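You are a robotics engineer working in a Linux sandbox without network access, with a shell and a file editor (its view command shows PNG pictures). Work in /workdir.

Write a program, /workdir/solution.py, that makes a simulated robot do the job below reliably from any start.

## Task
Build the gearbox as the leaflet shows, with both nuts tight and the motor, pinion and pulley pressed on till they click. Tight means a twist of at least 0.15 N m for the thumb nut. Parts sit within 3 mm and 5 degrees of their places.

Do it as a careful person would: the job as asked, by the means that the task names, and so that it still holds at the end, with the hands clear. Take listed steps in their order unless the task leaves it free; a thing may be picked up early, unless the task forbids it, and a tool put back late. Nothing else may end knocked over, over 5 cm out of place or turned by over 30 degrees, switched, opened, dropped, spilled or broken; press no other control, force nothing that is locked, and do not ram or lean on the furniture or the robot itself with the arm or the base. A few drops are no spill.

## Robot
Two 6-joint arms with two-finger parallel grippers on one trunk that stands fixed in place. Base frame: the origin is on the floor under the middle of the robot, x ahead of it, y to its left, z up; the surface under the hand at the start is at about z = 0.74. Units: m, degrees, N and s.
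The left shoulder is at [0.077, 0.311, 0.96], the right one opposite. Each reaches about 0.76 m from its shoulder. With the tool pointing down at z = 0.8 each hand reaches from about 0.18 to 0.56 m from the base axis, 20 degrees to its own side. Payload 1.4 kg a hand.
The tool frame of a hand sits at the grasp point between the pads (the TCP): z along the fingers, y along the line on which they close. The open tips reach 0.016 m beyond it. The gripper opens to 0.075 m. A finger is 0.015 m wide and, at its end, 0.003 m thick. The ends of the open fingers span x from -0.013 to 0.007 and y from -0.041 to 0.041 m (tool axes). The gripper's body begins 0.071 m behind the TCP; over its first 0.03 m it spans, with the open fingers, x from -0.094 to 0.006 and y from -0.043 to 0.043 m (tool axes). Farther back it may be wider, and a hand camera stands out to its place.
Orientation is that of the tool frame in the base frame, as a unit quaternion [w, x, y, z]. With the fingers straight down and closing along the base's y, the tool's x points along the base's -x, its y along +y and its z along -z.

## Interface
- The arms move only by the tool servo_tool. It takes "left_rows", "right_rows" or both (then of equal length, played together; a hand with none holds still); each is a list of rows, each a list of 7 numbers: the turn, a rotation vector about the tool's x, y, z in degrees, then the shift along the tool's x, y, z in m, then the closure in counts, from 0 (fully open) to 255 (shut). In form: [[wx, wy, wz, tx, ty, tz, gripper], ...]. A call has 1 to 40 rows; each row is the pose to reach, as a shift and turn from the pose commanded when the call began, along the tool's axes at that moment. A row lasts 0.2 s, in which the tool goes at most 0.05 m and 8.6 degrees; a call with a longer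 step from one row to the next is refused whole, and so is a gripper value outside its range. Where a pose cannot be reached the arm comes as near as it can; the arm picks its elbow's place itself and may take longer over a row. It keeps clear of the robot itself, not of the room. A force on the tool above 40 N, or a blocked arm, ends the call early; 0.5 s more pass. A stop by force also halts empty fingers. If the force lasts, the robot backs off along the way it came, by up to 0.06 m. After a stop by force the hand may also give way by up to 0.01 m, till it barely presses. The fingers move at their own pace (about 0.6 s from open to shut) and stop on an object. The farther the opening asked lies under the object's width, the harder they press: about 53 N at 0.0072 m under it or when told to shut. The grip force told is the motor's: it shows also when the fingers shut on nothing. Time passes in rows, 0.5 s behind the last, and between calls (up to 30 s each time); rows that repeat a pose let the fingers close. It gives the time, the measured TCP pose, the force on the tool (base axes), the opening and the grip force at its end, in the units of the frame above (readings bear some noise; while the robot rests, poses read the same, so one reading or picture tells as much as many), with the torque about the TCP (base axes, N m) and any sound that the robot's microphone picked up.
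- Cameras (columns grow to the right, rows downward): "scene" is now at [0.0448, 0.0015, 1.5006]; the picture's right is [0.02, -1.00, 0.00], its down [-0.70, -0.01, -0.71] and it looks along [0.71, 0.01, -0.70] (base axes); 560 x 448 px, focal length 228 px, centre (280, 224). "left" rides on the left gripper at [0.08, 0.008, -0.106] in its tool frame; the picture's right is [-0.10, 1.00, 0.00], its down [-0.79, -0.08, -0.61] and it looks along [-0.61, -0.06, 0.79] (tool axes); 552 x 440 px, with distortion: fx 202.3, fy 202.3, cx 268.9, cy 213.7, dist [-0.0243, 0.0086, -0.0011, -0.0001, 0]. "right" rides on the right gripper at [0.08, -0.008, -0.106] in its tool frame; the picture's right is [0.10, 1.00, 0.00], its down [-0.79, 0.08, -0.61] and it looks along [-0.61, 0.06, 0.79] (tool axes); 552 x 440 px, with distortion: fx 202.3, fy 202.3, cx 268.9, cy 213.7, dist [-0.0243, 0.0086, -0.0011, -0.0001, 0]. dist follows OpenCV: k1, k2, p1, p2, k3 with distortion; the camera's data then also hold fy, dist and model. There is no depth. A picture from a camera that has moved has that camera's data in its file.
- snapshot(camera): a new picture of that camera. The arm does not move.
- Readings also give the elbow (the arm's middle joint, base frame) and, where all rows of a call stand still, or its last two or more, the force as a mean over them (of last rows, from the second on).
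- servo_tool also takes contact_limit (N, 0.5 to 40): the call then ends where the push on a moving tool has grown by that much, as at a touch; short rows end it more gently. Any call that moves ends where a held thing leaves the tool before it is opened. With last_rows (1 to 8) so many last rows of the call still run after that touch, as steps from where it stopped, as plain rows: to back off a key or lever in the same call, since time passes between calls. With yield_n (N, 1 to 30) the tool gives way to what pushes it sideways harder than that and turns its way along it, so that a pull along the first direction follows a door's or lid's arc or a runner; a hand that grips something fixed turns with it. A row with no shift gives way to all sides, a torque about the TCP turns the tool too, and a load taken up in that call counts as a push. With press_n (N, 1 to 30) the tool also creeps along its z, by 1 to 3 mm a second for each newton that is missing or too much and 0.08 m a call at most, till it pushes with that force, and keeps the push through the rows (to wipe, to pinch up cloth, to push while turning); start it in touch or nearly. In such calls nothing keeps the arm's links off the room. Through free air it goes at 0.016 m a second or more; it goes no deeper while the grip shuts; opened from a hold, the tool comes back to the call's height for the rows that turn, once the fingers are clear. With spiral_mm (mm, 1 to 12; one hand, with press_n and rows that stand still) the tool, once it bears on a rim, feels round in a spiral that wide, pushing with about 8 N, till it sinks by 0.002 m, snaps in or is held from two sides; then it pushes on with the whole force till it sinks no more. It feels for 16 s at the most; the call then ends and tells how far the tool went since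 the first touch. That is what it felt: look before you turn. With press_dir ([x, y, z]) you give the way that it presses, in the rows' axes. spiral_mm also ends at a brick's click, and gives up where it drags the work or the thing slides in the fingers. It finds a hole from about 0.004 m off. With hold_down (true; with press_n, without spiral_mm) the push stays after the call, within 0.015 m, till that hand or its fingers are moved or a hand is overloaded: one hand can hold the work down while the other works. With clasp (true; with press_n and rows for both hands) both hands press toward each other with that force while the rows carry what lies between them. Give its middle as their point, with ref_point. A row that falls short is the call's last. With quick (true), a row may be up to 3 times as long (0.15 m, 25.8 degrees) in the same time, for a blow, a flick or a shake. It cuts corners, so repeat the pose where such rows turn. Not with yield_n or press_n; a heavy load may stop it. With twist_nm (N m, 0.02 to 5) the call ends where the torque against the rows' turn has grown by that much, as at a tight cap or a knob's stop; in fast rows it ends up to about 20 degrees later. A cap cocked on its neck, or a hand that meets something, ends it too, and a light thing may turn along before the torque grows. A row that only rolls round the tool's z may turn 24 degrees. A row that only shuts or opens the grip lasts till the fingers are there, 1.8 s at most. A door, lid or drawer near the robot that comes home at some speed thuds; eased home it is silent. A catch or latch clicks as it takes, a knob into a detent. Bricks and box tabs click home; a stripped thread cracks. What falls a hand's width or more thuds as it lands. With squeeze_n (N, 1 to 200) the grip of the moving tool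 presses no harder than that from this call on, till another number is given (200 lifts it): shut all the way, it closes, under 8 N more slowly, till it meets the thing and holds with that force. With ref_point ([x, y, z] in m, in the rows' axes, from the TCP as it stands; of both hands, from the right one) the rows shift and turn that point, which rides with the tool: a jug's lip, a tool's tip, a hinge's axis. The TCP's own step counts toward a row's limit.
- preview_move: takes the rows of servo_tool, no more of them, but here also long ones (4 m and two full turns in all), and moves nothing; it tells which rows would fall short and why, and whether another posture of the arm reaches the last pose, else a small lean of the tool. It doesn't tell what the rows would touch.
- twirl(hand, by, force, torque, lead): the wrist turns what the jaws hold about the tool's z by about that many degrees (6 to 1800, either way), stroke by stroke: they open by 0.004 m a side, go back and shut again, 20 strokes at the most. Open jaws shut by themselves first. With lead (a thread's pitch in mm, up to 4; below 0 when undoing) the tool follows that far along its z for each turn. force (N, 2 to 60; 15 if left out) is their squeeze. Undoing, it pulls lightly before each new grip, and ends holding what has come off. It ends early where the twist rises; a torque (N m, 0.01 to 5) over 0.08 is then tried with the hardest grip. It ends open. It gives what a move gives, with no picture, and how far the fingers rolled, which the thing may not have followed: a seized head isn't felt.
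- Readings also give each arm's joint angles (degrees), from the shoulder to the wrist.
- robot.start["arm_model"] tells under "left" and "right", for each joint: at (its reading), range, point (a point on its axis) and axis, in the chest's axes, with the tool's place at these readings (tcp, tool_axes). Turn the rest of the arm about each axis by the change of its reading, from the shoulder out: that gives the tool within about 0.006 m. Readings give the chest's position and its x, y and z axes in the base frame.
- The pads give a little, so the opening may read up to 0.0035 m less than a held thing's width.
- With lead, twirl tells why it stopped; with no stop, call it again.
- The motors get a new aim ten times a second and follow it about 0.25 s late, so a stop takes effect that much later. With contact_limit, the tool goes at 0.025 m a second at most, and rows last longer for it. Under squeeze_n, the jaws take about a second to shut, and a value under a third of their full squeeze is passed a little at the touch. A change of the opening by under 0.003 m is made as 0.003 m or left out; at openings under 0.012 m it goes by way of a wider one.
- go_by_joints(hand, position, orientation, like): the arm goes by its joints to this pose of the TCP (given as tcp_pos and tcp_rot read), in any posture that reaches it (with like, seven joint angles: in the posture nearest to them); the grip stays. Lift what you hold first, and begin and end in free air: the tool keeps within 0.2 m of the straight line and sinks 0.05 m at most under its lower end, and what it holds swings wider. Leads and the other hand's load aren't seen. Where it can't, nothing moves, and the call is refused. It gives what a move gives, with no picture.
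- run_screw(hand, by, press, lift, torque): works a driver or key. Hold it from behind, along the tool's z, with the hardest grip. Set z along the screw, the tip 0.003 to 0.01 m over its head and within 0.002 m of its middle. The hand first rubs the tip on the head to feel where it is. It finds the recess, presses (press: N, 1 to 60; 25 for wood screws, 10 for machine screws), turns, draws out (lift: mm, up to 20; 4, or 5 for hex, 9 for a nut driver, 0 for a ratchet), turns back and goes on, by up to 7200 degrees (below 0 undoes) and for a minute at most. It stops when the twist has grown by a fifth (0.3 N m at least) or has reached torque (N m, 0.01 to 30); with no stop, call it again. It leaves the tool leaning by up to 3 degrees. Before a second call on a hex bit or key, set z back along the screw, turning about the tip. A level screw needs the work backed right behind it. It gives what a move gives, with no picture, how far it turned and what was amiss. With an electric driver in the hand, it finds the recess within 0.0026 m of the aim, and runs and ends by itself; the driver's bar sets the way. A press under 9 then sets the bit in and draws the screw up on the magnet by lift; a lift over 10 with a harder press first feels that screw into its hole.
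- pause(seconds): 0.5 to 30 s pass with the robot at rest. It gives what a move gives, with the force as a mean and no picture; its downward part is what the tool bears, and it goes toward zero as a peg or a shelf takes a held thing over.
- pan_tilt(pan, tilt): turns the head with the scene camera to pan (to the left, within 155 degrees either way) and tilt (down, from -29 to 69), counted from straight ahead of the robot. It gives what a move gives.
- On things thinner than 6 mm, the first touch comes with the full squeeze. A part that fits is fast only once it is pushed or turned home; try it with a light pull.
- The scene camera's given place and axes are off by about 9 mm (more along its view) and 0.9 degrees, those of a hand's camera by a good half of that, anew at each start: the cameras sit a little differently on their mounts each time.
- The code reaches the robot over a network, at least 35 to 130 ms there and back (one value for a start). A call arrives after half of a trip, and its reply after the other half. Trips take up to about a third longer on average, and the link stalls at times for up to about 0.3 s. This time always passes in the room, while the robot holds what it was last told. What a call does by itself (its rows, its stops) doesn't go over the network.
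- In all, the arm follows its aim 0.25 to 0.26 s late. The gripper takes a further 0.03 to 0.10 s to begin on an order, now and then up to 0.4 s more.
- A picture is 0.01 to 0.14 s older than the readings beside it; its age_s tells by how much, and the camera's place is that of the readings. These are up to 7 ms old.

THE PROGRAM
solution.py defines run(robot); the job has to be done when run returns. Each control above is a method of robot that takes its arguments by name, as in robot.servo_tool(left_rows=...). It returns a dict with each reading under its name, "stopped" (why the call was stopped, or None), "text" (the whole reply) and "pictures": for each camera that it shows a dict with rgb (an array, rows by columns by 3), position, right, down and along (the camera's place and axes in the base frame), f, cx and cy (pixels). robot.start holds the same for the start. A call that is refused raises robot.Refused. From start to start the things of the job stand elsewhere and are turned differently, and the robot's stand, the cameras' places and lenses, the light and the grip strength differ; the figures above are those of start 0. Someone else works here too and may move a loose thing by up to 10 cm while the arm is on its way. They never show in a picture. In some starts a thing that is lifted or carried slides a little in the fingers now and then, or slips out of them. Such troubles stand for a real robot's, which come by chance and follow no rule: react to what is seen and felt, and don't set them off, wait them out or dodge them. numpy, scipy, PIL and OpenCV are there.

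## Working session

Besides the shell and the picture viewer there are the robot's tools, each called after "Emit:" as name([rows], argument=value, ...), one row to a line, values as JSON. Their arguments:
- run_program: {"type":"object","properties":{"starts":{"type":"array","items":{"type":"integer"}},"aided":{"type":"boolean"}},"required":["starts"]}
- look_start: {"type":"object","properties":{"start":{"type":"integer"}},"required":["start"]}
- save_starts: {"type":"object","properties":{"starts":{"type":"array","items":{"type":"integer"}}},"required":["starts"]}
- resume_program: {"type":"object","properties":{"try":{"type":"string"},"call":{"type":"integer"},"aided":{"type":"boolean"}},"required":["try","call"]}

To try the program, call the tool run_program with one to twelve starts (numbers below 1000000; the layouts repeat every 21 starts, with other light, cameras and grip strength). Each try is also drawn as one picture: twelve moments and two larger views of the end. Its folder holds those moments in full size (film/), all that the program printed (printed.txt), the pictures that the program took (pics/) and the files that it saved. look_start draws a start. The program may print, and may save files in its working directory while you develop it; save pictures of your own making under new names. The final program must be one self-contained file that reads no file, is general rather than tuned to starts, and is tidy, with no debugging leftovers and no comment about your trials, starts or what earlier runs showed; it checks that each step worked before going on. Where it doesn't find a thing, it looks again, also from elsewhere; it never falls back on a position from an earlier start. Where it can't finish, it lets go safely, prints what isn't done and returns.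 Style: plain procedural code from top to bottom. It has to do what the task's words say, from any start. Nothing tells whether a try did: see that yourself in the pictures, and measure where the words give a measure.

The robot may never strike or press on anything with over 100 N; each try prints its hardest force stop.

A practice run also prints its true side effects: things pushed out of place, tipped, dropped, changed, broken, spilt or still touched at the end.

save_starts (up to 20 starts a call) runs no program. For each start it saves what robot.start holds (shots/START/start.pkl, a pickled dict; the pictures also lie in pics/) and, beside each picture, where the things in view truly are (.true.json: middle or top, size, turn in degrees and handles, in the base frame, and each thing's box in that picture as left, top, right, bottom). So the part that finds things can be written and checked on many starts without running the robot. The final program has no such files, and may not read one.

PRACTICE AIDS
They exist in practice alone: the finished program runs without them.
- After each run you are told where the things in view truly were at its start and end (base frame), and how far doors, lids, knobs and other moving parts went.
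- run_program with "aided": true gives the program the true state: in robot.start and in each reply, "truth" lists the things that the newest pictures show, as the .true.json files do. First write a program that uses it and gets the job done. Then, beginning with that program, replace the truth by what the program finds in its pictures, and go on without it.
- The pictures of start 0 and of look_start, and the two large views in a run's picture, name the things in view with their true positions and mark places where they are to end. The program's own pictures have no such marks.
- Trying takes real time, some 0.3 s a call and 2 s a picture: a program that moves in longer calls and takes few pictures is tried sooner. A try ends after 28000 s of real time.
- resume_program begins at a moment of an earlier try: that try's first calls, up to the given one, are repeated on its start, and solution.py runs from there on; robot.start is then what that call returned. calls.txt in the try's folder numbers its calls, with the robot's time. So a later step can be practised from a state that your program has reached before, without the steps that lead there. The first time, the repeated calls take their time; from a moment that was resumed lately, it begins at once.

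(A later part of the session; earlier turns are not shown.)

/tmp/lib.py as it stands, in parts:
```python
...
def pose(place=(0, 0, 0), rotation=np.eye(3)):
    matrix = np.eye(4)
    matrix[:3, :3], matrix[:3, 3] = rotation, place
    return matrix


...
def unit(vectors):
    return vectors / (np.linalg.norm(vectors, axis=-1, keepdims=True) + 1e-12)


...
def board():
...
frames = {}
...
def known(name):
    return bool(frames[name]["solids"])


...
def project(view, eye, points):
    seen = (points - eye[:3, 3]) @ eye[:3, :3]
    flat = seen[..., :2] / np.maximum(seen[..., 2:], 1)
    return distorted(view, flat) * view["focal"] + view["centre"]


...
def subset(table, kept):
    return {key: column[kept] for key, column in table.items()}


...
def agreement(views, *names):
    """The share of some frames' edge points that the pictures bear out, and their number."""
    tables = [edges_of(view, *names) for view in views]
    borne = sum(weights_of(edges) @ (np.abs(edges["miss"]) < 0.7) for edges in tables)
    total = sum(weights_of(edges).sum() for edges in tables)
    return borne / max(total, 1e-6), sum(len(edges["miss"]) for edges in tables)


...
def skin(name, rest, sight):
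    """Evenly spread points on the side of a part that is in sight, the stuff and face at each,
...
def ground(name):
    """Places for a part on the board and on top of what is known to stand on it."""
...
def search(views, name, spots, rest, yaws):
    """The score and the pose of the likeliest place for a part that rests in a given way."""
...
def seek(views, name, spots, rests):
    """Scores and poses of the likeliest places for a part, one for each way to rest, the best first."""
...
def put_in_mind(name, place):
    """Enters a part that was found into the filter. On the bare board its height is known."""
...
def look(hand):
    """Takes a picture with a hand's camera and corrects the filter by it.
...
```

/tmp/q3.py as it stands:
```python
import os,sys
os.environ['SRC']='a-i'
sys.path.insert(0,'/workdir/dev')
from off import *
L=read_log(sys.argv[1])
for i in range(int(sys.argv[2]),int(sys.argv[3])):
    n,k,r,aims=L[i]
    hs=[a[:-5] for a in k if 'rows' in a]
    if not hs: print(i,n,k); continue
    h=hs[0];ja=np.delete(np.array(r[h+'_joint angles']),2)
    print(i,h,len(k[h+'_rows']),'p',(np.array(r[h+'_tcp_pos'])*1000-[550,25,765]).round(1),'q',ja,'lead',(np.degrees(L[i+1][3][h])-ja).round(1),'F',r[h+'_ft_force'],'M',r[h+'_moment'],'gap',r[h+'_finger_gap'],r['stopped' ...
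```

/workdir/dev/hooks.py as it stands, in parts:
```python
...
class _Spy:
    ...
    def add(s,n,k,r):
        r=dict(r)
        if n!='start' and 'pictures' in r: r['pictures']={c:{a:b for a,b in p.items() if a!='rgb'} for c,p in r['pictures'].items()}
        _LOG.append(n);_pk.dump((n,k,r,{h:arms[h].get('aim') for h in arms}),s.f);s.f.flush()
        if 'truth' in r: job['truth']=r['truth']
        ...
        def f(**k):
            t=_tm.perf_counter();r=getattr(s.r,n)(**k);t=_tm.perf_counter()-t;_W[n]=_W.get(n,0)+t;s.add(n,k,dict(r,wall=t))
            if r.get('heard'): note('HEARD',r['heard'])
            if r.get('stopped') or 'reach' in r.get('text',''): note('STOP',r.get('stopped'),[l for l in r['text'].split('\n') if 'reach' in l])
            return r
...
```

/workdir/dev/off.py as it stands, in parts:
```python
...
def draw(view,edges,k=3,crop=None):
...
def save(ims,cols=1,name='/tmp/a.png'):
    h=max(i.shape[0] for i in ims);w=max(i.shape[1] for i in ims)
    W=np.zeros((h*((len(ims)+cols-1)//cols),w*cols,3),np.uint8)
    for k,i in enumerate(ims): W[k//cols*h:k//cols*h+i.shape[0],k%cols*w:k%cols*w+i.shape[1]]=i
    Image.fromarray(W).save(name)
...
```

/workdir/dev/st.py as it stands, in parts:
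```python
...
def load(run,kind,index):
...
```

```bash
cd /workdir; python3 /tmp/q3.py 016_start21 294 346 | cut -c1-280; cat dev/snap.py dev/st.py dev/s10.py dev/common.py dev/hooks.py
```

```text
294 snapshot {'camera': 'left'}
295 left 19 p [-168.2  328.6  133.3] q [-11.9   5.6 117.5  38.5  76.5 -35.6] lead [-0.2  0.4  0.1 -0.1 -0.3 -0.5] F [-0.5, -0.6, 0.2] M [0.0, 0.02, 0.02] gap 0.0749  
296 right 19 p [81.   8.5 84.6] q [ 25.3  66.1  45.3  25.2  57.2 -63.2] lead [-0.2  0.7  0.1  0.2 -0.5 -0.5] F [1.3, 1.4, 1.5] M [-0.07, 0.01, -0.06] gap 0.0319  
297 left 16 p [-46.8 182.4 109.4] q [ 20.4  27.8  99.3  26.9 124.4  45.9] lead [ 0.2  0.4  0.5 -0.6  0.5 -0. ] F [-1.5, 1.9, 0.7] M [-0.01, 0.06, -0.07] gap 0.0749  
298 snapshot {'camera': 'left'}
299 snapshot {'camera': 'right'}
300 pause {'seconds': 0.5}
301 snapshot {'camera': 'right'}
302 right 10 p [108.6  17.5  72.3] q [ 24.7  75.3  32.5  24.5  55.7 -64.5] lead [-0.2  3.4 -2.9  4.7  0.8  0.2] F [-21.2, -8.7, 2.7] M [-0.01, 0.02, -0.08] gap 0.0323  
303 snapshot {'camera': 'right'}
304 pause {'seconds': 0.5}
305 snapshot {'camera': 'right'}
306 right 5 p [106.   21.1  60.7] q [ 24.7  75.9  34.5  21.7  53.9 -64.9] lead [-0.   0.  -0.1  0.2  0.  -0.1] F [9.1, 4.8, -0.9] M [0.03, -0.09, 0.05] gap 0.0319 stopped in row 5 (right hand): the force on the tool passed its limit at 40 N (the readings are from after the stop);
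307 right 6 p [95.2 15.7 60.5] q [ 24.8  75.   33.9  27.2  54.7 -64.6] lead [ 0.  -0.1  0.2 -0.1 -0.   0. ] F [12.5, 5.5, -1.1] M [-0.06, 0.09, -0.04] gap 0.0319 stopped in row 6 (right hand): the force on the tool passed its limit at 40 N (the readings are from after the stop); 
308 go_by_joints {'hand': 'right', 'position': [0.6451990403579946, 0.04069955084043579, 0.84049995349297], 'orientation': [-0.43114691371260366, 0.702239555286921, -0.5481869601376635, -0.14304895148707553], 'like': [24.811017230979534, 74.18802084002596, 0.0, 32.03738144330967,
309 right 36 p [77.9  6.8 51.9] q [ 24.7  74.1  34.6  33.   54.6 -64.2] lead [ 0.   0.  -0.3  0.2  0.1 -0.1] F [12.2, 5.3, -0.8] M [-0.09, 0.13, -0.01] gap 0.0319 stopped in row 5 (right hand): the force on the tool passed its limit at 40 N (the readings are from after the stop);
310 right 6 p [72.6  6.  71. ] q [ 24.9  71.8  34.4  36.2  54.7 -64.4] lead [-0.2  0.7 -2.5  0.  -0.   0.1] F [-27.3, -11.3, -2.5] M [0.08, -0.02, -0.01] gap 0.0319  
311 go_by_joints {'hand': 'right', 'position': [0.6225996679828304, 0.030999972389505727, 0.8510001633820222], 'orientation': [-0.38611171310394066, 0.7032027746058962, -0.5731653385812012, -0.16704818897433854], 'like': [24.843278757189506, 71.583086487704, 0.0, 31.3786366930573
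312 right 32 p [ 54.2 -15.3  56.1] q [ 23.9  72.3  33.2  44.7  55.1 -64.4] lead [ 0.  -0.3  0.5 -0.3 -0.   0.1] F [7.1, 1.7, 0.0] M [-0.04, 0.1, -0.02] gap 0.0319 stopped in row 5 (right hand): the force on the tool passed its limit at 40 N (the readings are from after the stop);
313 right 6 p [ 43.3 -22.   44.1] q [ 23.9  72.8  33.5  47.5  55.5 -64.4] lead [-0.1 -0.   0.   0.   0.  -0. ] F [4.3, 0.9, 0.3] M [-0.06, 0.1, -0.02] gap 0.0323 stopped in row 6 (right hand): the force on the tool passed its limit at 40 N (the readings are from after the stop); 
314 go_by_joints {'hand': 'right', 'position': [0.5932996921447062, 0.0029999459000630965, 0.8241000011238382], 'orientation': [-0.3029572799733039, 0.6959018667489197, -0.6209124567313941, -0.19597244562011928], 'like': [23.849372952651798, 72.59979996514608, 0.0, 30.44491226426
315 right 9 p [84.  16.1 77.9] q [ 26.2  66.8  46.1  21.9  58.7 -63.4] lead [ 0.1 -1.5  1.4 -0.7  0.1 -0. ] F [12.5, 4.4, -1.8] M [0.02, 0.11, 0.07] gap 0.0319  
316 snapshot {'camera': 'right'}
317 pause {'seconds': 0.5}
318 snapshot {'camera': 'right'}
319 right 9 p [101.4  14.5  52.9] q [ 25.4  73.1  40.5  19.8  58.4 -64.1] lead [-0.2  1.1 -1.   1.  -0.3 -0.5] F [-8.1, -3.6, 0.9] M [0.01, -0.05, -0.05] gap 0.0319  
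320 snapshot {'camera': 'right'}
321 pause {'seconds': 0.5}
322 snapshot {'camera': 'right'}
323 right 5 p [103.9  13.3  47.5] q [ 25.1  75.3  36.7  22.2  57.9 -64.7] lead [-0.3  1.2 -0.9  1.2 -0.2 -0. ] F [3.6, 2.7, -0.7] M [-0.01, 0.01, -0.04] gap 0.0319  
324 right 5 p [102.8   9.6  45.2] q [ 24.9  75.4  36.6  23.   58.  -64.5] lead [-0.2  1.2 -0.9  0.8 -0.3 -0.1] F [6.0, 3.4, -0.3] M [-0.07, 0.1, -0.05] gap 0.0319  
325 right 2 p [103.3   9.9  47.2] q [ 24.8  75.4  36.3  23.3  57.9 -64.5] lead [-0.1  1.2 -0.6  0.5 -0.2 -0.1] F [-3.4, -1.4, 1.3] M [0.0, -0.03, -0.03] gap 0.0251  
326 right 2 p [104.   10.4  45.1] q [ 24.8  75.6  36.3  22.8  57.8 -64.5] lead [-0.1  1.2 -0.5  0.7 -0.1 -0.1] F [5.9, 2.7, 0.0] M [-0.02, 0.1, -0.03] gap 0.0251  
327 right 2 p [103.7   9.1  45.3] q [ 24.7  75.5  36.5  22.9  57.7 -64.6] lead [-0.   1.3 -0.7  0.6  0.   0. ] F [-9.9, -4.0, 1.8] M [0.05, 0.0, -0.02] gap 0.0213  
328 right 7 p [101.9   8.1  72.2] q [ 24.7  73.3  34.5  27.6  57.7 -64.7] lead [-0.  -0.7 -0.7 -0.3  0.   0.2] F [-3.4, -1.9, -2.5] M [0.02, -0.07, -0.01] gap 0.0213  
329 snapshot {'camera': 'right'}
330 pause {'seconds': 0.5}
331 snapshot {'camera': 'right'}
332 right 16 p [ 12.4  15.2 113.1] q [ 29.7  45.2  80.3   6.2  61.2 -60.2] lead [ 0.2 -1.2  2.  -1.1  0.3  0.2] F [5.4, 2.3, 0.0] M [0.02, -0.02, 0.03] gap 0.0209  
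333 snapshot {'camera': 'right'}
334 pause {'seconds': 0.5}
335 snapshot {'camera': 'right'}
336 snapshot {'camera': 'left'}
337 right 5 p [-11.8  10.8  99.6] q [ 30.6  41.9  89.2   0.9  61.5 -59.8] lead [-0.4  0.4  0.5 -0.  -0.3 -0.4] F [2.2, 0.9, 0.3] M [0.02, 0.01, -0.05] gap 0.0209  
338 right 5 p [-12.3   7.8 101.8] q [ 30.4  41.4  89.4   1.6  61.6 -60. ] lead [-0.3  0.3  0.1 -0.2 -0.5 -0.3] F [-1.6, -0.3, 0.4] M [-0.03, 0.01, -0.01] gap 0.0213  
339 right 5 p [ -9.8   9.  106.5] q [ 30.4  41.2  88.7   1.9  61.7 -60. ] lead [-0.3  0.5  0.4 -0.6 -0.7 -0.2] F [-4.7, -1.6, 1.1] M [-0.06, 0.02, -0.09] gap 0.0209  
340 right 5 p [-9.4  9.3 99. ] q [ 30.4  42.1  88.9   1.1  61.7 -60. ] lead [-0.3  0.6  0.8 -1.4 -0.7 -0.2] F [-1.1, 0.1, 2.1] M [-0.04, 0.04, -0.02] gap 0.0209  
341 right 13 p [-12.5   7.2  89.3] q [ 30.5  42.5  90.3  -0.2  62.1 -60.1] lead [-0.1  0.7  0.4  3.2  0.2  0.4] F [0.0, 0.7, 1.0] M [0.01, 0.04, 0.14] gap 0.0209  
342 right 3 p [-11.8   6.7  82.1] q [ 30.3  43.4  90.7  -1.8  61.7 -59.9] lead [0.1 1.1 0.7 2.1 0.4 0.2] F [-5.2, -2.0, 2.3] M [0.22, -0.04, -0.05] gap 0.0209  
343 right 2 p [-11.7   7.7  83.1] q [ 30.4  43.3  90.6  -1.7  61.8 -60. ] lead [-0.   0.3  0.3  0.2 -0.2  0.1] F [-2.1, -1.4, 1.2] M [-0.08, 0.09, 0.04] gap 0.0209  
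344 snapshot {'camera': 'right'}
345 snapshot {'camera': 'left'}
# snap.py RUN : replays a run's own solution.py on its log and keeps the state at the start of some functions
import sys,glob,pickle,os,copy,numpy as np
from PIL import Image
d=glob.glob(f'/workdir/runs/{sys.argv[1]}')[0]
L=[];f=open(d+'/log.pkl','rb')
while True:
    try:L.append(pickle.load(f))
    except EOFError:break
os.makedirs('/tmp/rp'+sys.argv[1],exist_ok=True);os.chdir('/tmp/rp'+sys.argv[1])
G={'__name__':'x'};exec(compile(open(d+'/solution.py').read(),'sol','exec'),G)
files={c:sorted(glob.glob(f'{d}/pics/*_{c}.png'),key=lambda f:int(os.path.basename(f).split('_')[0]))[1:] for c in('left','right','scene')}
PIC={};ST=[]
class R:
    class Refused(Exception):pass
    start=L[0][2];i=0
    def __getattr__(s,n):
        def f(**k):
            R.i+=1;assert R.i<R.stop;m,kk,r,_=L[R.i];assert m==n,(R.i,m,n)
            r=dict(r);r.pop('wall',0)
            for c in list(r.get('pictures',{})):
                PIC[R.i]=files[c].pop(0);r['pictures']=dict(r['pictures']);r['pictures'][c]=dict(r['pictures'][c],rgb=np.array(Image.open(PIC[R.i]).convert('RGB')))
            return r
        return f
def wrap(n):
    g=G[n]
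    def w(*a,**k):
        fr={x:dict(y,solids=list(y['solids'])) for x,y in G['frames'].items()}
        ST.append((n,R.i+1,a if n!='inspect' else a[:1],fr,G['belief']['covariance'].astype(np.float64).copy(),copy.deepcopy(G['arms']),copy.deepcopy(G['PARTS'])))
        return g(*a,**k)
    G[n]=w
for n in('fit_part','put_down','inspect','travel','survey','look','confirm'): wrap(n)
R.stop=int(sys.argv[2]) if len(sys.argv)>2 else 10**9
try:G['run'](R())
except BaseException as e:print(repr(e))
pickle.dump((ST,PIC),open(d+'/states.pkl','wb'));print(sys.argv[1],len(ST),R.i,len(L))
# loads a kept state into the current src
import os;os.environ.setdefault('SRC','a-i')
from off import *
import off
exec(open('/workdir/dev/common.py').read().split('def note_status')[0])
off.truth=truth;off.lean_of=lean_of;off.note=lambda *a:print('  ',*a);off.note_misses=lambda *a:0
_C={}
def load(run,kind,index):
    if run not in _C: _C.clear();_C[run]=pickle.load(open(f'/workdir/runs/{run}/states.pkl','rb'))+(read_log(run),)
    ST,PIC,L=_C[run]
    n,i,a,fr,cov,ar,pa=next(s for s in ST if s[0]==kind and s[1]>=index)
    frames.clear();frames.update({x:dict(y,solids=list(y['solids'])) for x,y in fr.items()});belief['covariance']=cov.copy()
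    for h in HANDS:
        if len(frames[h]['errors'])==12:
            e=frames[h]['slot'].stop;c=belief['covariance'];c=np.insert(np.insert(c,[e]*3,0,0),[e]*3,0,1);belief['covariance']=c
            for f in frames.values():
                if 'slot' in f and f['slot'].start>=e: f['slot']=slice(f['slot'].start+3,f['slot'].stop+3)
            frames[h].update(slot=slice(e-12,e+3),errors=np.r_[frames[h]['errors'],0,0,0])
    import copy;arms.clear();arms.update(copy.deepcopy(ar))
    for k in PARTS: PARTS[k].update(tried=pa[k]['tried'],fast=pa[k]['fast'])
    job['reply']=L[i-1][2];job['i']=i
    def tp(c):
        j=next(j for j in range(job['i'],len(L)) if L[j][0]=='snapshot' and L[j][1]['camera']==c);r=L[j][2];job['i']=j+1
        for h in HANDS: read_arm(h,next(L[m][2] for m in range(j,-1,-1) if L[m][0]!='snapshot'))
        job['truth']=r.get('truth',[])
        return dict(r['pictures'][c],rgb=np.array(Image.open(PIC[j]).convert('RGB')))
    off.take_picture=tp;off.call=lambda *a,**k:0
    return i,a
from st import *
import sys
run=sys.argv[1];ims=[]
for a in sys.argv[4:]:
    idx,crop=a.split(':');i,ar=load(run,'look',int(idx)-1);h=ar[0];v=look(h)
    print(i+1,h,v['sound'],[(n,'%.2f/%d'%agreement([v],n)) for n in ('board','plate',(h,-1),(h,1),*[n for n in PARTS if frames[n]['parent'] in HANDS])])
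    ims.append(draw(v,v['edges'],int(sys.argv[3]),eval(crop)))
save(ims,int(sys.argv[2]))
TRUE={'blue gear':(-85,245,0),'white gear':(-3,245,0),'yellow gear':(79,245,0),'motor':(-95,165,0),'pinion':(-35,165,8),'long spacer':(25,165,0),'short spacer':(85,165,0),'bridge':(100,2.5,10),
 'first nut':(-95,-170,0),'second nut':(-35,-170,0),'first sleeve':(25,-170,0),'second sleeve':(85,-170,0),'red gear':(-85,-245,0),'pulley':(10,-245,0)}
TN={'blue gear':'blue double gear','white gear':'white double gear','yellow gear':'yellow double gear','motor':'gearbox motor','pinion':'pinion gear','bridge':'bridge bar','first nut':'thumb nut','second nut':'thumb nut','first sleeve':'pillar sleeve','second sleeve':'pillar sleeve','red gear':'red output gear','pulley':'output pulley'}
def truth(name):
    c=carried(where(name),(0,0,height_of(name)/2))
    ts=[(np.array(t['centre'])*1000-(550,25,765),t['tilt'],t['yaw']) for t in job.get('truth',[]) if t['name']==TN.get(name,name)]
    if not ts: return ''
    t=min(ts,key=lambda t:np.linalg.norm(t[0]-c))
    return 'err %s tilt %s yaw %s'%(c-t[0],t[1],t[2])
def lean_of(name): return np.degrees(where(name)[:2,2])
def note_status(tag,h,name):
    r=job['reply'];note('   '+tag,offset_of(name),'F',r[h+'_ft_force'],'M',r[h+'_moment'],'lead',np.degrees(arms[h]['aim']-arms[h]['angles']),'gap %.1f'%arms[h]['gap'],r[h+'_finger_force'])
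def note_held(h,name,seen):
    note('   held',np.round(seen,2).tolist(),offset_of(name),'tilt',lean_of(name),'yaw %.1f'%heading_of(where(name)),'in hand',frames[name]['local'][:3,3],'%.1f'%np.degrees(np.arctan2(-frames[name]['local'][0,2],-frames[name]['local'][2,2])),truth(name))
def note_misses(h,v):
    job["views"]=job.get("views",[])[-1:]+[v]*int(v["sound"])
    bad=[(n,*np.round(agreement([v],n),2).tolist()) for n in PARTS if frames[n]['solids'] and agreement([v],n)[1]>=12 and agreement([v],n)[0]<.35]
    if bad: note('      unseen',h,bad)
def check_survey():
    for n in PARTS:
        ts=[TRUE[m] for m in TRUE if m==n or ('nut' in n and 'nut' in m) or ('sleeve' in n and 'sleeve' in m)]
        e=min(np.linalg.norm(where(n)[:3,3]-t) for t in ts)
        if e>5 or not frames[n]['solids']: note('SURVEY OFF',n,e)
def which_start(robot):
    p=np.array(robot.start['left_tcp_pos']+robot.start['right_tcp_pos'])
    d=np.abs(np.array(STARTS)-p).max(1);return int(d.argmin()) if d.min()<.002 else -1
STARTS=[[0.2649, 0.4615, 0.9813, 0.2963, -0.1529, 1.0037], [0.2627, 0.4589, 1.0257, 0.2643, -0.4631, 0.9826], [0.2643, 0.4625, 0.9799, 0.2629, -0.4659, 0.9803], [0.2638, 0.4624, 0.9794, 0.2624, -0.4654, 0.9837], [0.2626, 0.4612, 0.9801, 0.2928, -0.1595, 0.9818], [0.2647, 0.4627, 1.0117, 0.2638, -0.4642, 1.0111], [0.2644, 0.4621, 0.9793, 0.2602, -0.4634, 0.9796], [0.2623, 0.4608, 0.9791, 0.2627, -0.4664, 0.9795], [0.2637, 0.4619, 0.9798, 0.2631, -0.4657, 0.9807], [0.2639, 0.4624, 0.9799, 0.2627, -0.4655, 0.9789], [0.2635, 0.4616, 0.9805, 0.2623, -0.466, 0.9804], [0.2633, 0.4613, 0.9796, 0.2622, -0.4653, 1.0071], [0.2648, 0.4631, 1.0139, 0.2625, -0.4663, 0.9808], [0.2637, 0.4621, 0.9787, 0.2609, -0.4628, 1.032], [0.262, 0.4596, 1.0054, 0.263, -0.4657, 0.9835], [0.2623, 0.4599, 1.0062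, 0.2605, -0.4639, 0.979], [0.2641, 0.4628, 0.9802, 0.2601, -0.4622, 1.011], [0.2642, 0.4622, 0.9801, 0.2626, -0.466, 0.9796], [0.2625, 0.4598, 1.0216, 0.2622, -0.4651, 0.9835], [0.2625, 0.4598, 1.0264, 0.2635, -0.4647, 0.9805]]
def note_fit(h,deg,share,surprise,fing):
    if deg>.1 or share<.62 or surprise>3.5 or fing: note('      fit',h,deg,'%.2f %.1f'%(share,surprise),np.round(fing,2))


# ---- development logging
import pickle as _pk, time as _tm, traceback as _tb
np.set_printoptions(precision=2,suppress=True,linewidth=220)
_LOG=[];_TXT=open('dev.txt','w',buffering=1)
_T0=_tm.perf_counter();_W={}
def note(*a): print('[%d %.0f %.0f]'%(len(_LOG),job.get('reply',{}).get('clock',0),_tm.perf_counter()-_T0),*a,file=_TXT)
class _Spy:
    def __init__(s,robot): s.r=robot;s.start=robot.start;s.Refused=robot.Refused;s.f=open('log.pkl','wb');s.add('start',{},robot.start)
    def add(s,n,k,r):
        r=dict(r)
        if n!='start' and 'pictures' in r: r['pictures']={c:{a:b for a,b in p.items() if a!='rgb'} for c,p in r['pictures'].items()}
        _LOG.append(n);_pk.dump((n,k,r,{h:arms[h].get('aim') for h in arms}),s.f);s.f.flush()
        if 'truth' in r: job['truth']=r['truth']
    def __getattr__(s,n):
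        def f(**k):
            t=_tm.perf_counter();r=getattr(s.r,n)(**k);t=_tm.perf_counter()-t;_W[n]=_W.get(n,0)+t;s.add(n,k,dict(r,wall=t))
            if r.get('heard'): note('HEARD',r['heard'])
            if r.get('stopped') or 'reach' in r.get('text',''): note('STOP',r.get('stopped'),[l for l in r['text'].split('\n') if 'reach' in l])
            return r
        return f
```

```bash
cd /workdir; for d in runs/01[3-6]_start*; do [ -f $d/dev.txt ] && echo $d $(awk '/===== bridge/{f=1} /===== first nut/{f=0} f' $d/dev.txt | grep "=====\| gap [0-9.]* [0-9.]*$\|FAILURE\|STOP" | grep -v " F \[" | sed 's/\[[0-9 ]*\] //; s/===== bridge //; s/ -\?89.9*//; s/ -\?90 True//; s/\(\.[0-9]\)[0-9]*/\1/g' | cut -c1-34 | head -6 | tr '\n' ';'); done; cat dev/replay.py | head -30; ls dev/x*.py
```

```text
runs/013_start12 left tilt 48;gap 20.9 57.2;
runs/013_start13 left tilt 48;gap 21.0 57.4;
runs/013_start14 right tilt 52 58.2 None False;gap 0.0 39.6;FAILURE the fingers missed the bri;right tilt 52 65.1 None False;FAILURE the bridge is not where it;right tilt 52 68.2 None False;
runs/013_start15 left tilt 48;gap 21.1 57.7;
runs/013_start16 left tilt 48;gap 20.7 59.1;
runs/013_start17 left tilt 48;STOP stopped in row 35 (left hand);FAILURE the left arm was stopped (;left tilt 48;gap 20.8 56.0;
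runs/014_start14 right tilt 51;gap 20.5 55.2;
runs/014_start17 left tilt 48;gap 21.1 56.5;
runs/014_start22 left tilt 48;gap 21.0 51.9;
runs/014_start24 right tilt 48;gap 20.8 55.9;
runs/014_start27 right tilt 49 90.0;gap 20.5 59.7;
runs/014_start31 left tilt 49 -90.0;gap 20.9 50.7;
runs/015_start21 right tilt 47;FAILURE the pictures do not match ;right tilt 47;FAILURE the pictures do not match ;right tilt 47;FAILURE the pictures do not match ;
runs/015_start23 right tilt 49 90.0;gap 20.6 60.5;
runs/015_start25 left tilt 48;gap 20.9 57.9;
runs/015_start26
runs/015_start28 left tilt 47;gap 21.1 58.2;
runs/015_start29 left tilt 48;gap 21.0 58.5;
runs/015_start30 left tilt 48;gap 21.0 56.9;
runs/015_start32 left tilt 48;gap 20.9 60.2;
runs/015_start33 left tilt 49 -90.0;gap 20.9 57.1;
runs/015_start34 left tilt 48;gap 20.8 56.9;
runs/015_start35 right tilt 51;gap 20.7 54.9;FAILURE the bridge has slipped out;left tilt 51;gap 4.3 54.8;FAILURE the fingers missed the bri;
runs/015_start48 right tilt 51;gap 20.5 59.6;
runs/016_start21 right tilt 47;STOP stopped in row 5 (right hand);FAILURE the right arm was stopped ;left tilt 49 -90.0;STOP stopped in row 6 (right hand);STOP stopped in row 5 (right hand);
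runs/016_start26 right tilt 49 90.0;gap 20.9 51.7;
runs/016_start32 left tilt 48;gap 21.1 60.9;
runs/016_start34 left tilt 48;gap 20.8 57.3;
runs/016_start35 left tilt 51;gap 20.2 55.0;FAILURE the bridge has slipped out;left tilt 49 -90.0;gap 20.7 55.2;FAILURE the bridge has slipped out;
runs/016_start36 left tilt 47;gap 21.1 58.0;
runs/016_start37
runs/016_start48 right tilt 49 90.0;gap 20.7 59.8;
# replay.py RUN : replays a run's own solution.py on its log, dumping the state after each look
import sys,glob,pickle,os,numpy as np
from PIL import Image
d=glob.glob(f'/workdir/runs/{sys.argv[1]}*')[0]
L=[];f=open(d+'/log.pkl','rb')
while True:
    try:L.append(pickle.load(f))
    except EOFError:break
os.makedirs('/tmp/rp'+sys.argv[1],exist_ok=True);os.chdir('/tmp/rp'+sys.argv[1])
G={'__name__':'x'};exec(compile(open(d+'/solution.py').read(),'sol','exec'),G)
files={c:sorted(glob.glob(f'{d}/pics/*_{c}.png'),key=lambda f:int(os.path.basename(f).split('_')[0]))[1:] for c in('left','right','scene')}
class R:
    class Refused(Exception):pass
    start=L[0][2];i=0;last=None
    def __getattr__(s,n):
        def f(**k):
            R.i+=1;m,kk,r,_=L[R.i];assert m==n,(R.i,m,n)
            r=dict(r)
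            if 'pictures' in r:
                for c in list(r['pictures']):
                    R.last=files[c].pop(0);r['pictures']={c:dict(r['pictures'][c],rgb=np.array(Image.open(R.last).convert('RGB')))}
            return r
        return f
out=[];look=G['look']
def look2(h):
    v=look(h)
    out.append(dict(i=R.i+1,hand=h,file=R.last,pic=L[R.i][2]['pictures'][h],eye=v['eye'],poses={n:G['where'](n) for n in G['frames']},parents={n:f['parent'] for n,f in G['frames'].items()}))
    return v
G['look']=look2
try:G['run'](R())
dev/x1.py
dev/x2.py
dev/x3.py
dev/x4.py
dev/x5.py
dev/x6.py
dev/x7.py
```

```bash
cd /workdir; sed -n 1,12p runs/016_start37/dev.txt | cut -c1-200; grep -n "short spacer" runs/016_start37/dev.txt | cut -c1-220 | head -40
```

```text
[1 0 0] start -1
[9 12 45]       fit left 0.02 0.75 1.9 [0.52 0.84]
[11 15 56]       fit right 0.02 0.77 1.2 [1.  0.7]
[15 23 107]    seek bridge [('0.41', 0, [102.0, 2.0, 13.0])]
[15 23 108]    seek red gear [('0.64', 0, [-84.0, -245.0, 25.0])]
[15 23 109]    seek blue gear [('0.63', 0, [-86.0, 245.0, 7.0])]
[15 23 110]    seek yellow gear [('0.64', 0, [78.0, 244.0, 7.0])]
[15 23 112]    seek pulley [('0.54', 0, [9.0, -245.0, 6.0])]
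[15 23 113]    seek white gear [('0.59', 0, [-3.0, 246.0, 7.0])]
[15 23 114]    seek first nut [('0.59', 0, [-36.0, -170.0, 7.0])]
[15 23 115]    seek first sleeve [('0.52', 0, [25.0, -170.0, 20.0])]
[15 23 116]    seek second nut [('0.50', 0, [-96.0, -170.0, 7.0])]
17:[15 23 120]    seek short spacer [('0.35', 0, [87.0, 166.0, 5.0])]
88:[104 200 1231] ===== short spacer left tilt 42 -19.999999999999996 -20 True
90:[110 215 1273]    refit ('left',) short spacer 0.40 56 [ 0.41 56.  ] [-0.69  0.2   0.  ]
91:[110 215 1273] FAILURE the short spacer is not where it was 
92:[118 231 1321]    seek short spacer [('-0.00', 0, [87.0, 165.0, 5.0]), ('0.02', 90, [85.0, 164.0, 6.0])]
93:[122 243 1359]    seek short spacer [('-0.01', 0, [86.0, 164.0, 5.0]), ('-0.00', 90, [85.0, 164.0, 6.0])]
94:[126 255 1394]    seek short spacer [('-0.02', 0, [86.0, 164.0, 5.0]), ('-0.00', 90, [86.0, 165.0, 6.0])]
99:[132 269 1440]    seek short spacer [('0.04', 0, [86.0, 164.0, 5.0]), ('0.04', 90, [85.0, 165.0, 6.0])]
101:[136 287 1492]    seek short spacer [('0.02', 0, [86.0, 164.0, 5.0]), ('0.03', 90, [85.0, 165.0, 6.0])]
102:[136 287 1492] FAILURE the short spacer is not to be seen 
103:[144 309 1547]    seek short spacer [('0.00', 0, [86.0, 164.0, 5.0]), ('0.02', 90, [85.0, 164.0, 6.0])]
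104:[148 320 1574]    seek short spacer [('-0.00', 0, [86.0, 164.0, 5.0]), ('0.01', 90, [85.0, 164.0, 6.0])]
105:[152 330 1602]    seek short spacer [('-0.01', 0, [86.0, 164.0, 5.0]), ('0.00', 90, [85.0, 164.0, 6.0])]
110:[158 344 1649]    seek short spacer [('0.03', 0, [86.0, 164.0, 5.0]), ('0.04', 90, [86.0, 165.0, 6.0])]
112:[162 363 1705]    seek short spacer [('0.02', 0, [86.0, 164.0, 5.0]), ('0.03', 90, [85.0, 165.0, 6.0])]
113:[162 363 1705] FAILURE the short spacer is not to be seen 
114:[170 384 1766]    seek short spacer [('-0.02', 0, [86.0, 164.0, 5.0]), ('-0.01', 90, [85.0, 164.0, 6.0])]
115:[174 396 1803]    seek short spacer [('-0.02', 0, [86.0, 164.0, 5.0]), ('-0.02', 90, [86.0, 164.0, 6.0])]
116:[178 408 1842]    seek short spacer [('-0.03', 0, [86.0, 164.0, 5.0]), ('-0.02', 90, [86.0, 164.0, 6.0])]
121:[184 424 1898]    seek short spacer [('0.03', 0, [85.0, 165.0, 5.0]), ('0.03', 90, [85.0, 165.0, 6.0])]
123:[188 443 1960]    seek short spacer [('0.02', 0, [85.0, 165.0, 5.0]), ('0.03', 90, [85.0, 165.0, 6.0])]
124:[188 443 1960] FAILURE the short spacer is not to be seen 
125:[196 466 2033]    seek short spacer [('-0.02', 0, [86.0, 166.0, 5.0]), ('0.00', 90, [85.0, 166.0, 6.0])]
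126:[200 478 2068]    seek short spacer [('-0.03', 0, [86.0, 166.0, 5.0]), ('-0.00', 90, [85.0, 165.0, 6.0])]
127:[204 490 2104]    seek short spacer [('-0.03', 0, [86.0, 166.0, 5.0]), ('-0.01', 90, [85.0, 165.0, 6.0])]
132:[210 506 2155]    seek short spacer [('0.03', 0, [85.0, 165.0, 5.0]), ('0.03', 90, [85.0, 166.0, 6.0])]
134:[214 525 2213]    seek short spacer [('0.02', 0, [85.0, 165.0, 5.0]), ('0.03', 90, [85.0, 166.0, 6.0])]
135:[214 525 2213] FAILURE the short spacer is not to be seen 
136:[222 549 2283]    seek short spacer [('-0.01', 0, [86.0, 165.0, 5.0]), ('0.01', 90, [85.0, 165.0, 6.0])]
137:[226 561 2315]    seek short spacer [('-0.02', 0, [86.0, 164.0, 5.0]), ('-0.00', 90, [85.0, 165.0, 6.0])]
138:[230 573 2347]    seek short spacer [('-0.02', 0, [86.0, 165.0, 5.0]), ('-0.01', 90, [85.0, 165.0, 6.0])]
143:[236 590 2398]    seek short spacer [('0.04', 0, [86.0, 164.0, 5.0]), ('0.02', 90, [86.0, 165.0, 6.0])]
145:[240 608 2445]    seek short spacer [('0.02', 0, [86.0, 164.0, 5.0]), ('0.01', 90, [86.0, 165.0, 6.0])]
146:[240 608 2445] FAILURE the short spacer is not to be seen 
147:[248 630 2493]    seek short spacer [('-0.01', 0, [87.0, 165.0, 5.0]), ('0.00', 90, [86.0, 165.0, 6.0])]
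148:[252 642 2523]    seek short spacer [('-0.01', 0, [87.0, 164.0, 5.0]), ('0.00', 90, [85.0, 165.0, 6.0])]
149:[256 654 2553]    seek short spacer [('-0.01', 0, [87.0, 164.0, 5.0]), ('0.00', 90, [86.0, 165.0, 6.0])]
154:[262 671 2596]    seek short spacer [('0.04', 0, [86.0, 164.0, 5.0]), ('0.04', 90, [85.0, 165.0, 6.0])]
156:[266 690 2640]    seek short spacer [('0.02', 0, [86.0, 164.0, 5.0]), ('0.03', 90, [85.0, 165.0, 6.0])]
157:[266 690 2640] FAILURE the short spacer is not to be seen 
```

```bash
cd /workdir; (OMP_NUM_THREADS=1 timeout 560 python3 dev/snap.py 016_start37 140 > /tmp/s37.txt 2>&1 &) ; (OMP_NUM_THREADS=1 timeout 900 python3 dev/snap.py 016_start35 332 > /tmp/s35.txt 2>&1 &) ; sleep 150; cat /tmp/s37.txt /tmp/s35.txt; sed -n 86,92p runs/016_start37/dev.txt | cut -c1-200; cat dev/off.py
```

```text
At the short spacer: the short spacer is not where it was.
At the short spacer: the short spacer is not to be seen.
AssertionError()
016_start37 117 140 398
At the bridge: the bridge has slipped out.
At the bridge: the bridge has slipped out.
AssertionError()
016_start35 245 332 448
[104 200 1228] LEFT long spacer 1 [-0.25  0.07  0.36] [-0.03 -0.1 ] fast False err [0.42 0.21 0.86] tilt 0 yaw -150.0
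[104 200 1231]    plan value 23.3
[104 200 1231] ===== short spacer left tilt 42 -19.999999999999996 -20 True
[105 208 1248]    watch (array([ -10.  , -130.43,  111.36]), np.float64(5.0))
[110 215 1273]    refit ('left',) short spacer 0.40 56 [ 0.41 56.  ] [-0.69  0.2   0.  ]
[110 215 1273] FAILURE the short spacer is not where it was 
[118 231 1321]    seek short spacer [('-0.00', 0, [87.0, 165.0, 5.0]), ('0.02', 90, [85.0, 164.0, 6.0])]
# offline helpers
import sys,pickle,glob,json,time,os
from PIL import Image
def load_src(names='abc'):
    src=''.join(open(f).read() for f in sorted(glob.glob('/workdir/src/[%s]_*.py'%names)))
    open('/tmp/lib.py','w').write(src)
    exec(compile(src,'/tmp/lib.py','exec'),globals())
def note(*a): pass
def note_misses(*a): pass
def note_fit(*a): pass
load_src(os.environ.get('SRC','a-g'))
np.set_printoptions(precision=2,suppress=True,linewidth=200)
TRUE={'blue gear':(-85,245,0),'white gear':(-3,245,0),'yellow gear':(79,245,0),'motor':(-95,165,0),'pinion':(-35,165,8),'long spacer':(25,165,0),'short spacer':(85,165,0),'bridge':(100,2.5,10),
 'first nut':(-95,-170,0),'second nut':(-35,-170,0),'first sleeve':(25,-170,0),'second sleeve':(85,-170,0),'red gear':(-85,-245,0),'pulley':(10,-245,0)}
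def draw(view,edges,k=3,crop=None):
    im=cv2.resize((np.clip(view['light'],0,1)**(1/2.2)*255).astype(np.uint8),None,fx=k,fy=k,interpolation=cv2.INTER_CUBIC)
    eye=where(view['frame']);pl=[where(n) for n in frames]
    X=np.array([carried(pl[f],l) for f,l in zip(edges['frame'],edges['local'])]).reshape(-1,3)
    for p,r in zip(project(view,eye,X),edges.get('miss',np.zeros(len(X)))):
        col=(0,255,255) if abs(r)<.4 else (255,255,0) if abs(r)<1 else (255,0,0)
        cv2.circle(im,tuple(np.round(((p+.5)*k-.5)*16).astype(int)),12,col,-1,cv2.LINE_AA,4)
    if 'scene' not in view['frame']: im=im[::-1,::-1]
    if crop: im=im[crop[1]*k:crop[3]*k,crop[0]*k:crop[2]*k]
    return im
def save(ims,cols=1,name='/tmp/a.png'):
    h=max(i.shape[0] for i in ims);w=max(i.shape[1] for i in ims)
    W=np.zeros((h*((len(ims)+cols-1)//cols),w*cols,3),np.uint8)
    for k,i in enumerate(ims): W[k//cols*h:k//cols*h+i.shape[0],k%cols*w:k%cols*w+i.shape[1]]=i
    Image.fromarray(W).save(name)
def true_world(start):
    frames.clear();arms.clear();belief['covariance']=np.zeros((0,0))
    frames['board']=dict(parent=None,local=pose(),solids=board())
    set_frame('base',None,pose((-550,-25,-765)),spread(5,(.2,.2,.5)))
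    set_frame('plate',None,pose((-5,2.5,0)),spread((1,1,0),(0,0,.3)),plate())
    for h in HANDS:set_up_hand(h,start)
    for n,s in part_shapes().items(): set_frame(n,None,pose(TRUE[n]),spread((1,1,0),(0,0,1 if n in('bridge','motor') else 0)),s)
def read_log(run):
    L=[];f=open(glob.glob(f'/workdir/runs/{run}/log.pkl')[0],'rb')
    while True:
        try:L.append(pickle.load(f))
        except EOFError:return L
def picture(run,i,L):
    n,k,r,_=L[i];c=k['camera'];fs=sorted(glob.glob(f'/workdir/runs/{run}/pics/*_{c}.png'))
    fs=[f for f in fs if not os.path.basename(f).startswith('000')]
    j=sum(1 for x in L[1:i] if c in x[2].get('pictures',{}))
    return dict(r['pictures'][c],rgb=np.array(Image.open(fs[j]).convert('RGB')))
def views_of(run): return pickle.load(open(glob.glob(f'/workdir/runs/{run}/views.pkl')[0],'rb'))
def stage(d,parts=True):
    "flat world with the poses of a dumped look"
    frames.clear();belief['covariance']=np.zeros((0,0))
    sol={'board':board(),'plate':plate(),**SHAPES}
    for h in HANDS:
        sol[h+' palm']=palm(SIDE[h])
        for s in(-1,1): sol[h,s]=finger(s)
    for n,T in d['poses'].items():
        if n in HANDS: n=n+' palm'
        if n in SHAPES and not parts: continue
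        frames[n]=dict(parent=None,local=T,solids=sol.get(n,[]))
    v=make_view(d['hand'],dict(d['pic'],rgb=np.array(Image.open(d['file']).convert('RGB'))));v['eye']=d['eye']
    return v
def stage2(d,parts=()):
    "flat world with the poses of a dumped look (surveys.pkl)"
    frames.clear();belief['covariance']=np.zeros((0,0))
    sol={'board':board(),'plate':plate(),**SHAPES}
    for h in HANDS:
        sol[h+' palm']=palm(SIDE[h])
        for s in(-1,1): sol[h,s]=finger(s)
    for n,T in d['poses'].items():
        if n in HANDS: n=n+' palm'
        if n in SHAPES and n not in parts: continue
        frames[n]=dict(parent=None,local=T,solids=sol.get(n,[]))
    v=make_view(d['hand'],d['pic']);v['eye']=d['eye']
    v['hands']=[x for x in scenery() if x[2]['stuff'] in('hand','finger','lens')]
    for h in HANDS: frames.pop(h+' palm')
    return v
```

```bash
cd /workdir/dev; cat > /tmp/r1.py <<'E'
import sys;sys.path.insert(0,'/workdir/dev')
from st import *
import off
run='016_start37';ims=[]
for idx in (13,110,116):
    i,ar=load(run,'look',idx-1);h=ar[0]
    if not known('short spacer'): put_in_mind('short spacer',pose((85,165,0)))
    v=look(h);print(i,h,agreement([v],'short spacer'))
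    p=project(v,v['eye'],np.array([85,165,5.]));c=(551-p[0],439-p[1]);c=[int(x) for x in c];crop=(c[0]-35,c[1]-35,c[0]+35,c[1]+35)
    ims.append(draw(v,v['edges'],6,crop));ims.append(draw(v,subset(v['edges'],np.zeros(len(v['edges']['miss']),bool)),6,crop))
    local,faces,_=skin('short spacer',pose(),unit(np.array([85,165,5])-v['eye'][:3,3]))
    px=project(v,v['eye'],local+(85,165,0)).round().astype(int)
    for t in (0,1):
        m=np.array([f[1]==t for f in faces]);print('  top',t,m.sum(),np.median(v['tint'][px[m,1],px[m,0]],0),v['tint'][px[m,1],px[m,0]].std(0))
save(ims[::2]+ims[1::2],3)
E
python3 /tmp/r1.py
```

```text
12 left (np.float64(0.9397106927382423), 32)
  top 0 40 [-0.17 -0.34 -0.6 ] [0.08 0.11 0.27]
  top 1 37 [ 0.01 -0.08  0.38] [0.03 0.02 0.14]
109 left (np.float64(0.40305454545454544), 56)
  top 0 65 [-0.03 -0.24 -1.28] [0.04 0.05 0.2 ]
  top 1 16 [ 0.03 -0.14 -0.31] [0.02 0.02 0.26]
115 left (np.float64(0.9672818791946308), 31)
  top 0 40 [-0.18 -0.33 -0.52] [0.09 0.11 0.25]
  top 1 37 [ 0.01 -0.09  0.34] [0.03 0.02 0.15]
```

View /tmp/a.png

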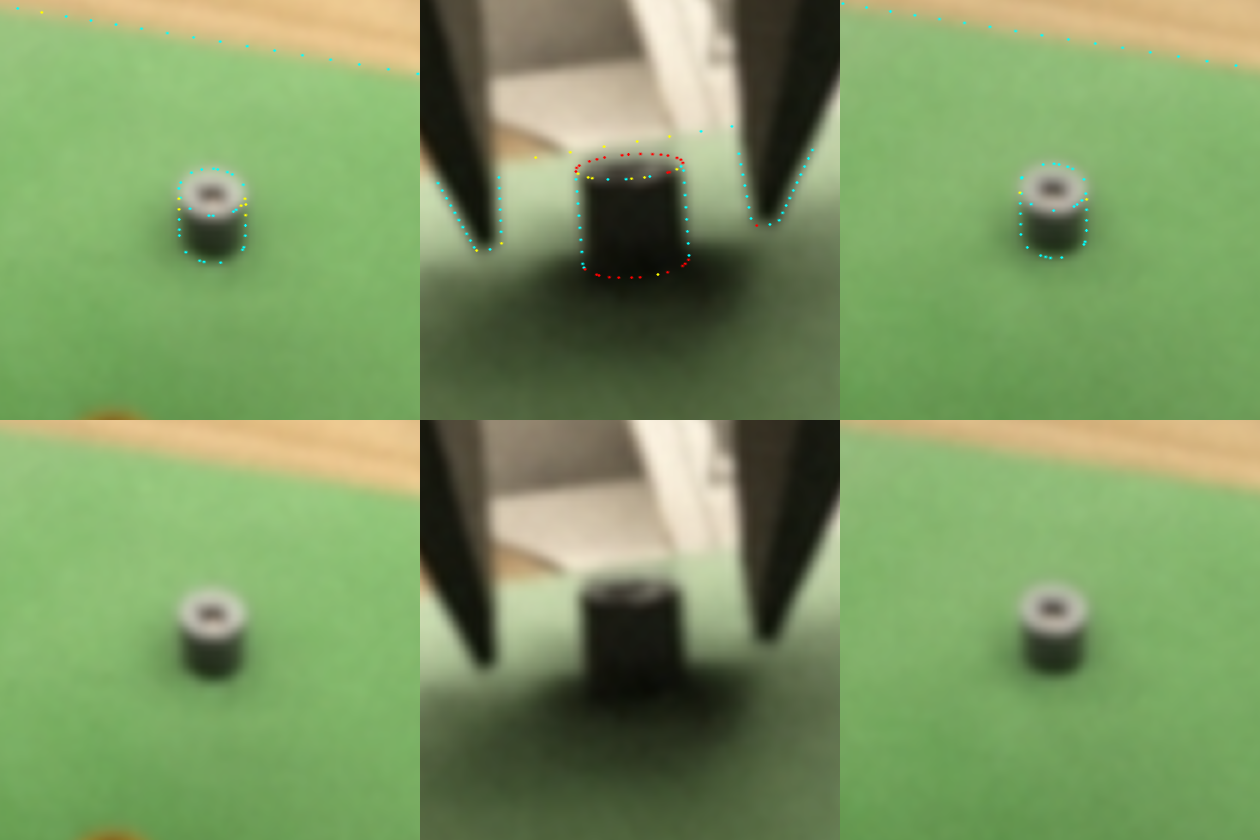

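```bash
cd /workdir; cat > /tmp/r2.py <<'E'
import sys;sys.path.insert(0,'/workdir/dev')
from st import *
import off
run='016_start37';views=[]
for idx in (112,114,116,118):
    i,ar=load(run,'look',idx-1);views.append(look(ar[0]))
print(seek(views,'short spacer',ground('short spacer'),(0,))[0][0])
frames['board']['solids']=board()
print(seek(views,'short spacer',ground('short spacer'),(0,))[0][0])
E
python3 /tmp/r2.py; python3 - <<'E'
import re,glob,collections
S=collections.defaultdict(list);R=collections.defaultdict(list)
for f in sorted(glob.glob('/workdir/runs/01[4-6]_start*/dev.txt')):
    seen=set()
    for l in open(f):
        m=re.search(r"seek (.*?) \[\('([-0-9.]+)'",l)
        if m and m[1] not in seen: seen.add(m[1]);S[m[1]].append(float(m[2]))
        m=re.search(r"refit (\(.*?\)) (.*?) ([0-9.]+) (\d+) \[ *([0-9.]+)",l)
        if m: R[m[2]].append((float(m[3]),float(m[5]),len(eval(m[1])),f[14:25]))
for n in S: print(n,sorted(S[n])[:6],max(S[n]))
for n in R: print(n,len(R[n]),sorted(R[n])[:5])
E
```

```text
      seek short spacer [('-0.00', 0, [87.0, 165.0, 5.0])]
-0.002153566896391711
      seek short spacer [('0.35', 0, [87.0, 166.0, 5.0])]
0.35358717971863407
bridge [0.39, 0.39, 0.39, 0.4, 0.4, 0.41] 0.45
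red gear [0.62, 0.64, 0.64, 0.64, 0.64, 0.64] 0.67
blue gear [0.61, 0.61, 0.62, 0.62, 0.62, 0.63] 0.66
yellow gear [0.62, 0.62, 0.62, 0.62, 0.62, 0.64] 0.67
pulley [0.53, 0.53, 0.53, 0.53, 0.54, 0.54] 0.62
white gear [0.56, 0.57, 0.58, 0.58, 0.58, 0.59] 0.62
first nut [0.48, 0.49, 0.56, 0.56, 0.56, 0.57] 0.64
first sleeve [0.45, 0.46, 0.47, 0.48, 0.49, 0.49] 0.6
second nut [0.47, 0.48, 0.48, 0.49, 0.49, 0.49] 0.56
second sleeve [0.33, 0.36, 0.38, 0.38, 0.39, 0.4] 0.49
motor [0.23, 0.24, 0.24, 0.24, 0.24, 0.24] 0.33
pinion [0.4, 0.46, 0.47, 0.48, 0.49, 0.49] 0.6
long spacer [0.5, 0.51, 0.51, 0.51, 0.52, 0.54] 0.61
short spacer [0.32, 0.34, 0.35, 0.35, 0.35, 0.36] 0.45
motor 45 [(0.43, 0.56, 2, '014_start24'), (0.52, 0.68, 2, '016_start34'), (0.53, 0.8, 2, '015_start26'), (0.53, 0.82, 2, '015_start48'), (0.54, 0.66, 1, '016_start26')]
pinion 24 [(0.44, 0.46, 2, '015_start33'), (0.49, 0.49, 2, '015_start23'), (0.5, 0.51, 2, '016_start34'), (0.53, 0.54, 2, '016_start32'), (0.55, 0.52, 2, '014_start17')]
white gear 61 [(0.21, 0.2, 1, '015_start26'), (0.22, 0.21, 1, '015_start26'), (0.22, 0.23, 1, '015_start26'), (0.24, 0.2, 1, '015_start26'), (0.25, 0.19, 1, '015_start26')]
first nut 28 [(0.07, 0.85, 1, '016_start26'), (0.09, 0.88, 1, '016_start48'), (0.1, 0.98, 1, '014_start22'), (0.11, 0.27, 1, '014_start14'), (0.11, 0.88, 1, '015_start21')]
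long spacer 3 [(0.58, 0.85, 1, '015_start26'), (0.69, 0.72, 1, '016_start26'), (0.69, 0.8, 1, '014_start17')]
yellow gear 25 [(0.54, 0.66, 1, '015_start33'), (0.56, 0.63, 1, '016_start36'), (0.6, 0.68, 1, '015_start30'), (0.61, 0.61, 1, '014_start17'), (0.61, 0.65, 1, '015_start34')]
second nut 44 [(0.0, 0.89, 1, '015_start25'), (0.0, 0.9, 1, '016_start34'), (0.0, 0.91, 1, '015_start29'), (0.0, 0.94, 1, '015_start30'), (0.0, 0.95, 1, '016_start36')]
pulley 19 [(0.04, 0.27, 2, '015_start34'), (0.24, 0.42, 2, '015_start34'), (0.31, 0.6, 2, '014_start27'), (0.62, 0.61, 1, '016_start36'), (0.62, 0.62, 1, '014_start27')]
red gear 5 [(0.67, 0.68, 1, '015_start21'), (0.68, 0.66, 1, '016_start21'), (0.68, 0.67, 1, '014_start24'), (0.68, 0.72, 1, '015_start34'), (0.69, 0.71, 1, '015_start21')]
short spacer 17 [(0.4, 0.41, 1, '016_start37'), (0.47, 0.42, 1, '015_start23'), (0.49, 0.65, 2, '016_start26'), (0.49, 0.72, 1, '016_start26'), (0.53, 0.54, 1, '015_start21')]
blue gear 9 [(0.59, 0.65, 2, '016_start35'), (0.64, 0.67, 2, '015_start23'), (0.66, 0.66, 1, '016_start32'), (0.66, 0.69, 2, '016_start35'), (0.67, 0.73, 1, '015_start33')]
first sleeve 1 [(0.56, 0.79, 2, '015_start21')]
bridge 9 [(0.12, 0.53, 1, '015_start21'), (0.3, 0.51, 1, '015_start35'), (0.41, 0.46, 1, '015_start35'), (0.41, 0.98, 1, '015_start48'), (0.42, 0.85, 1, '016_start21')]
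```

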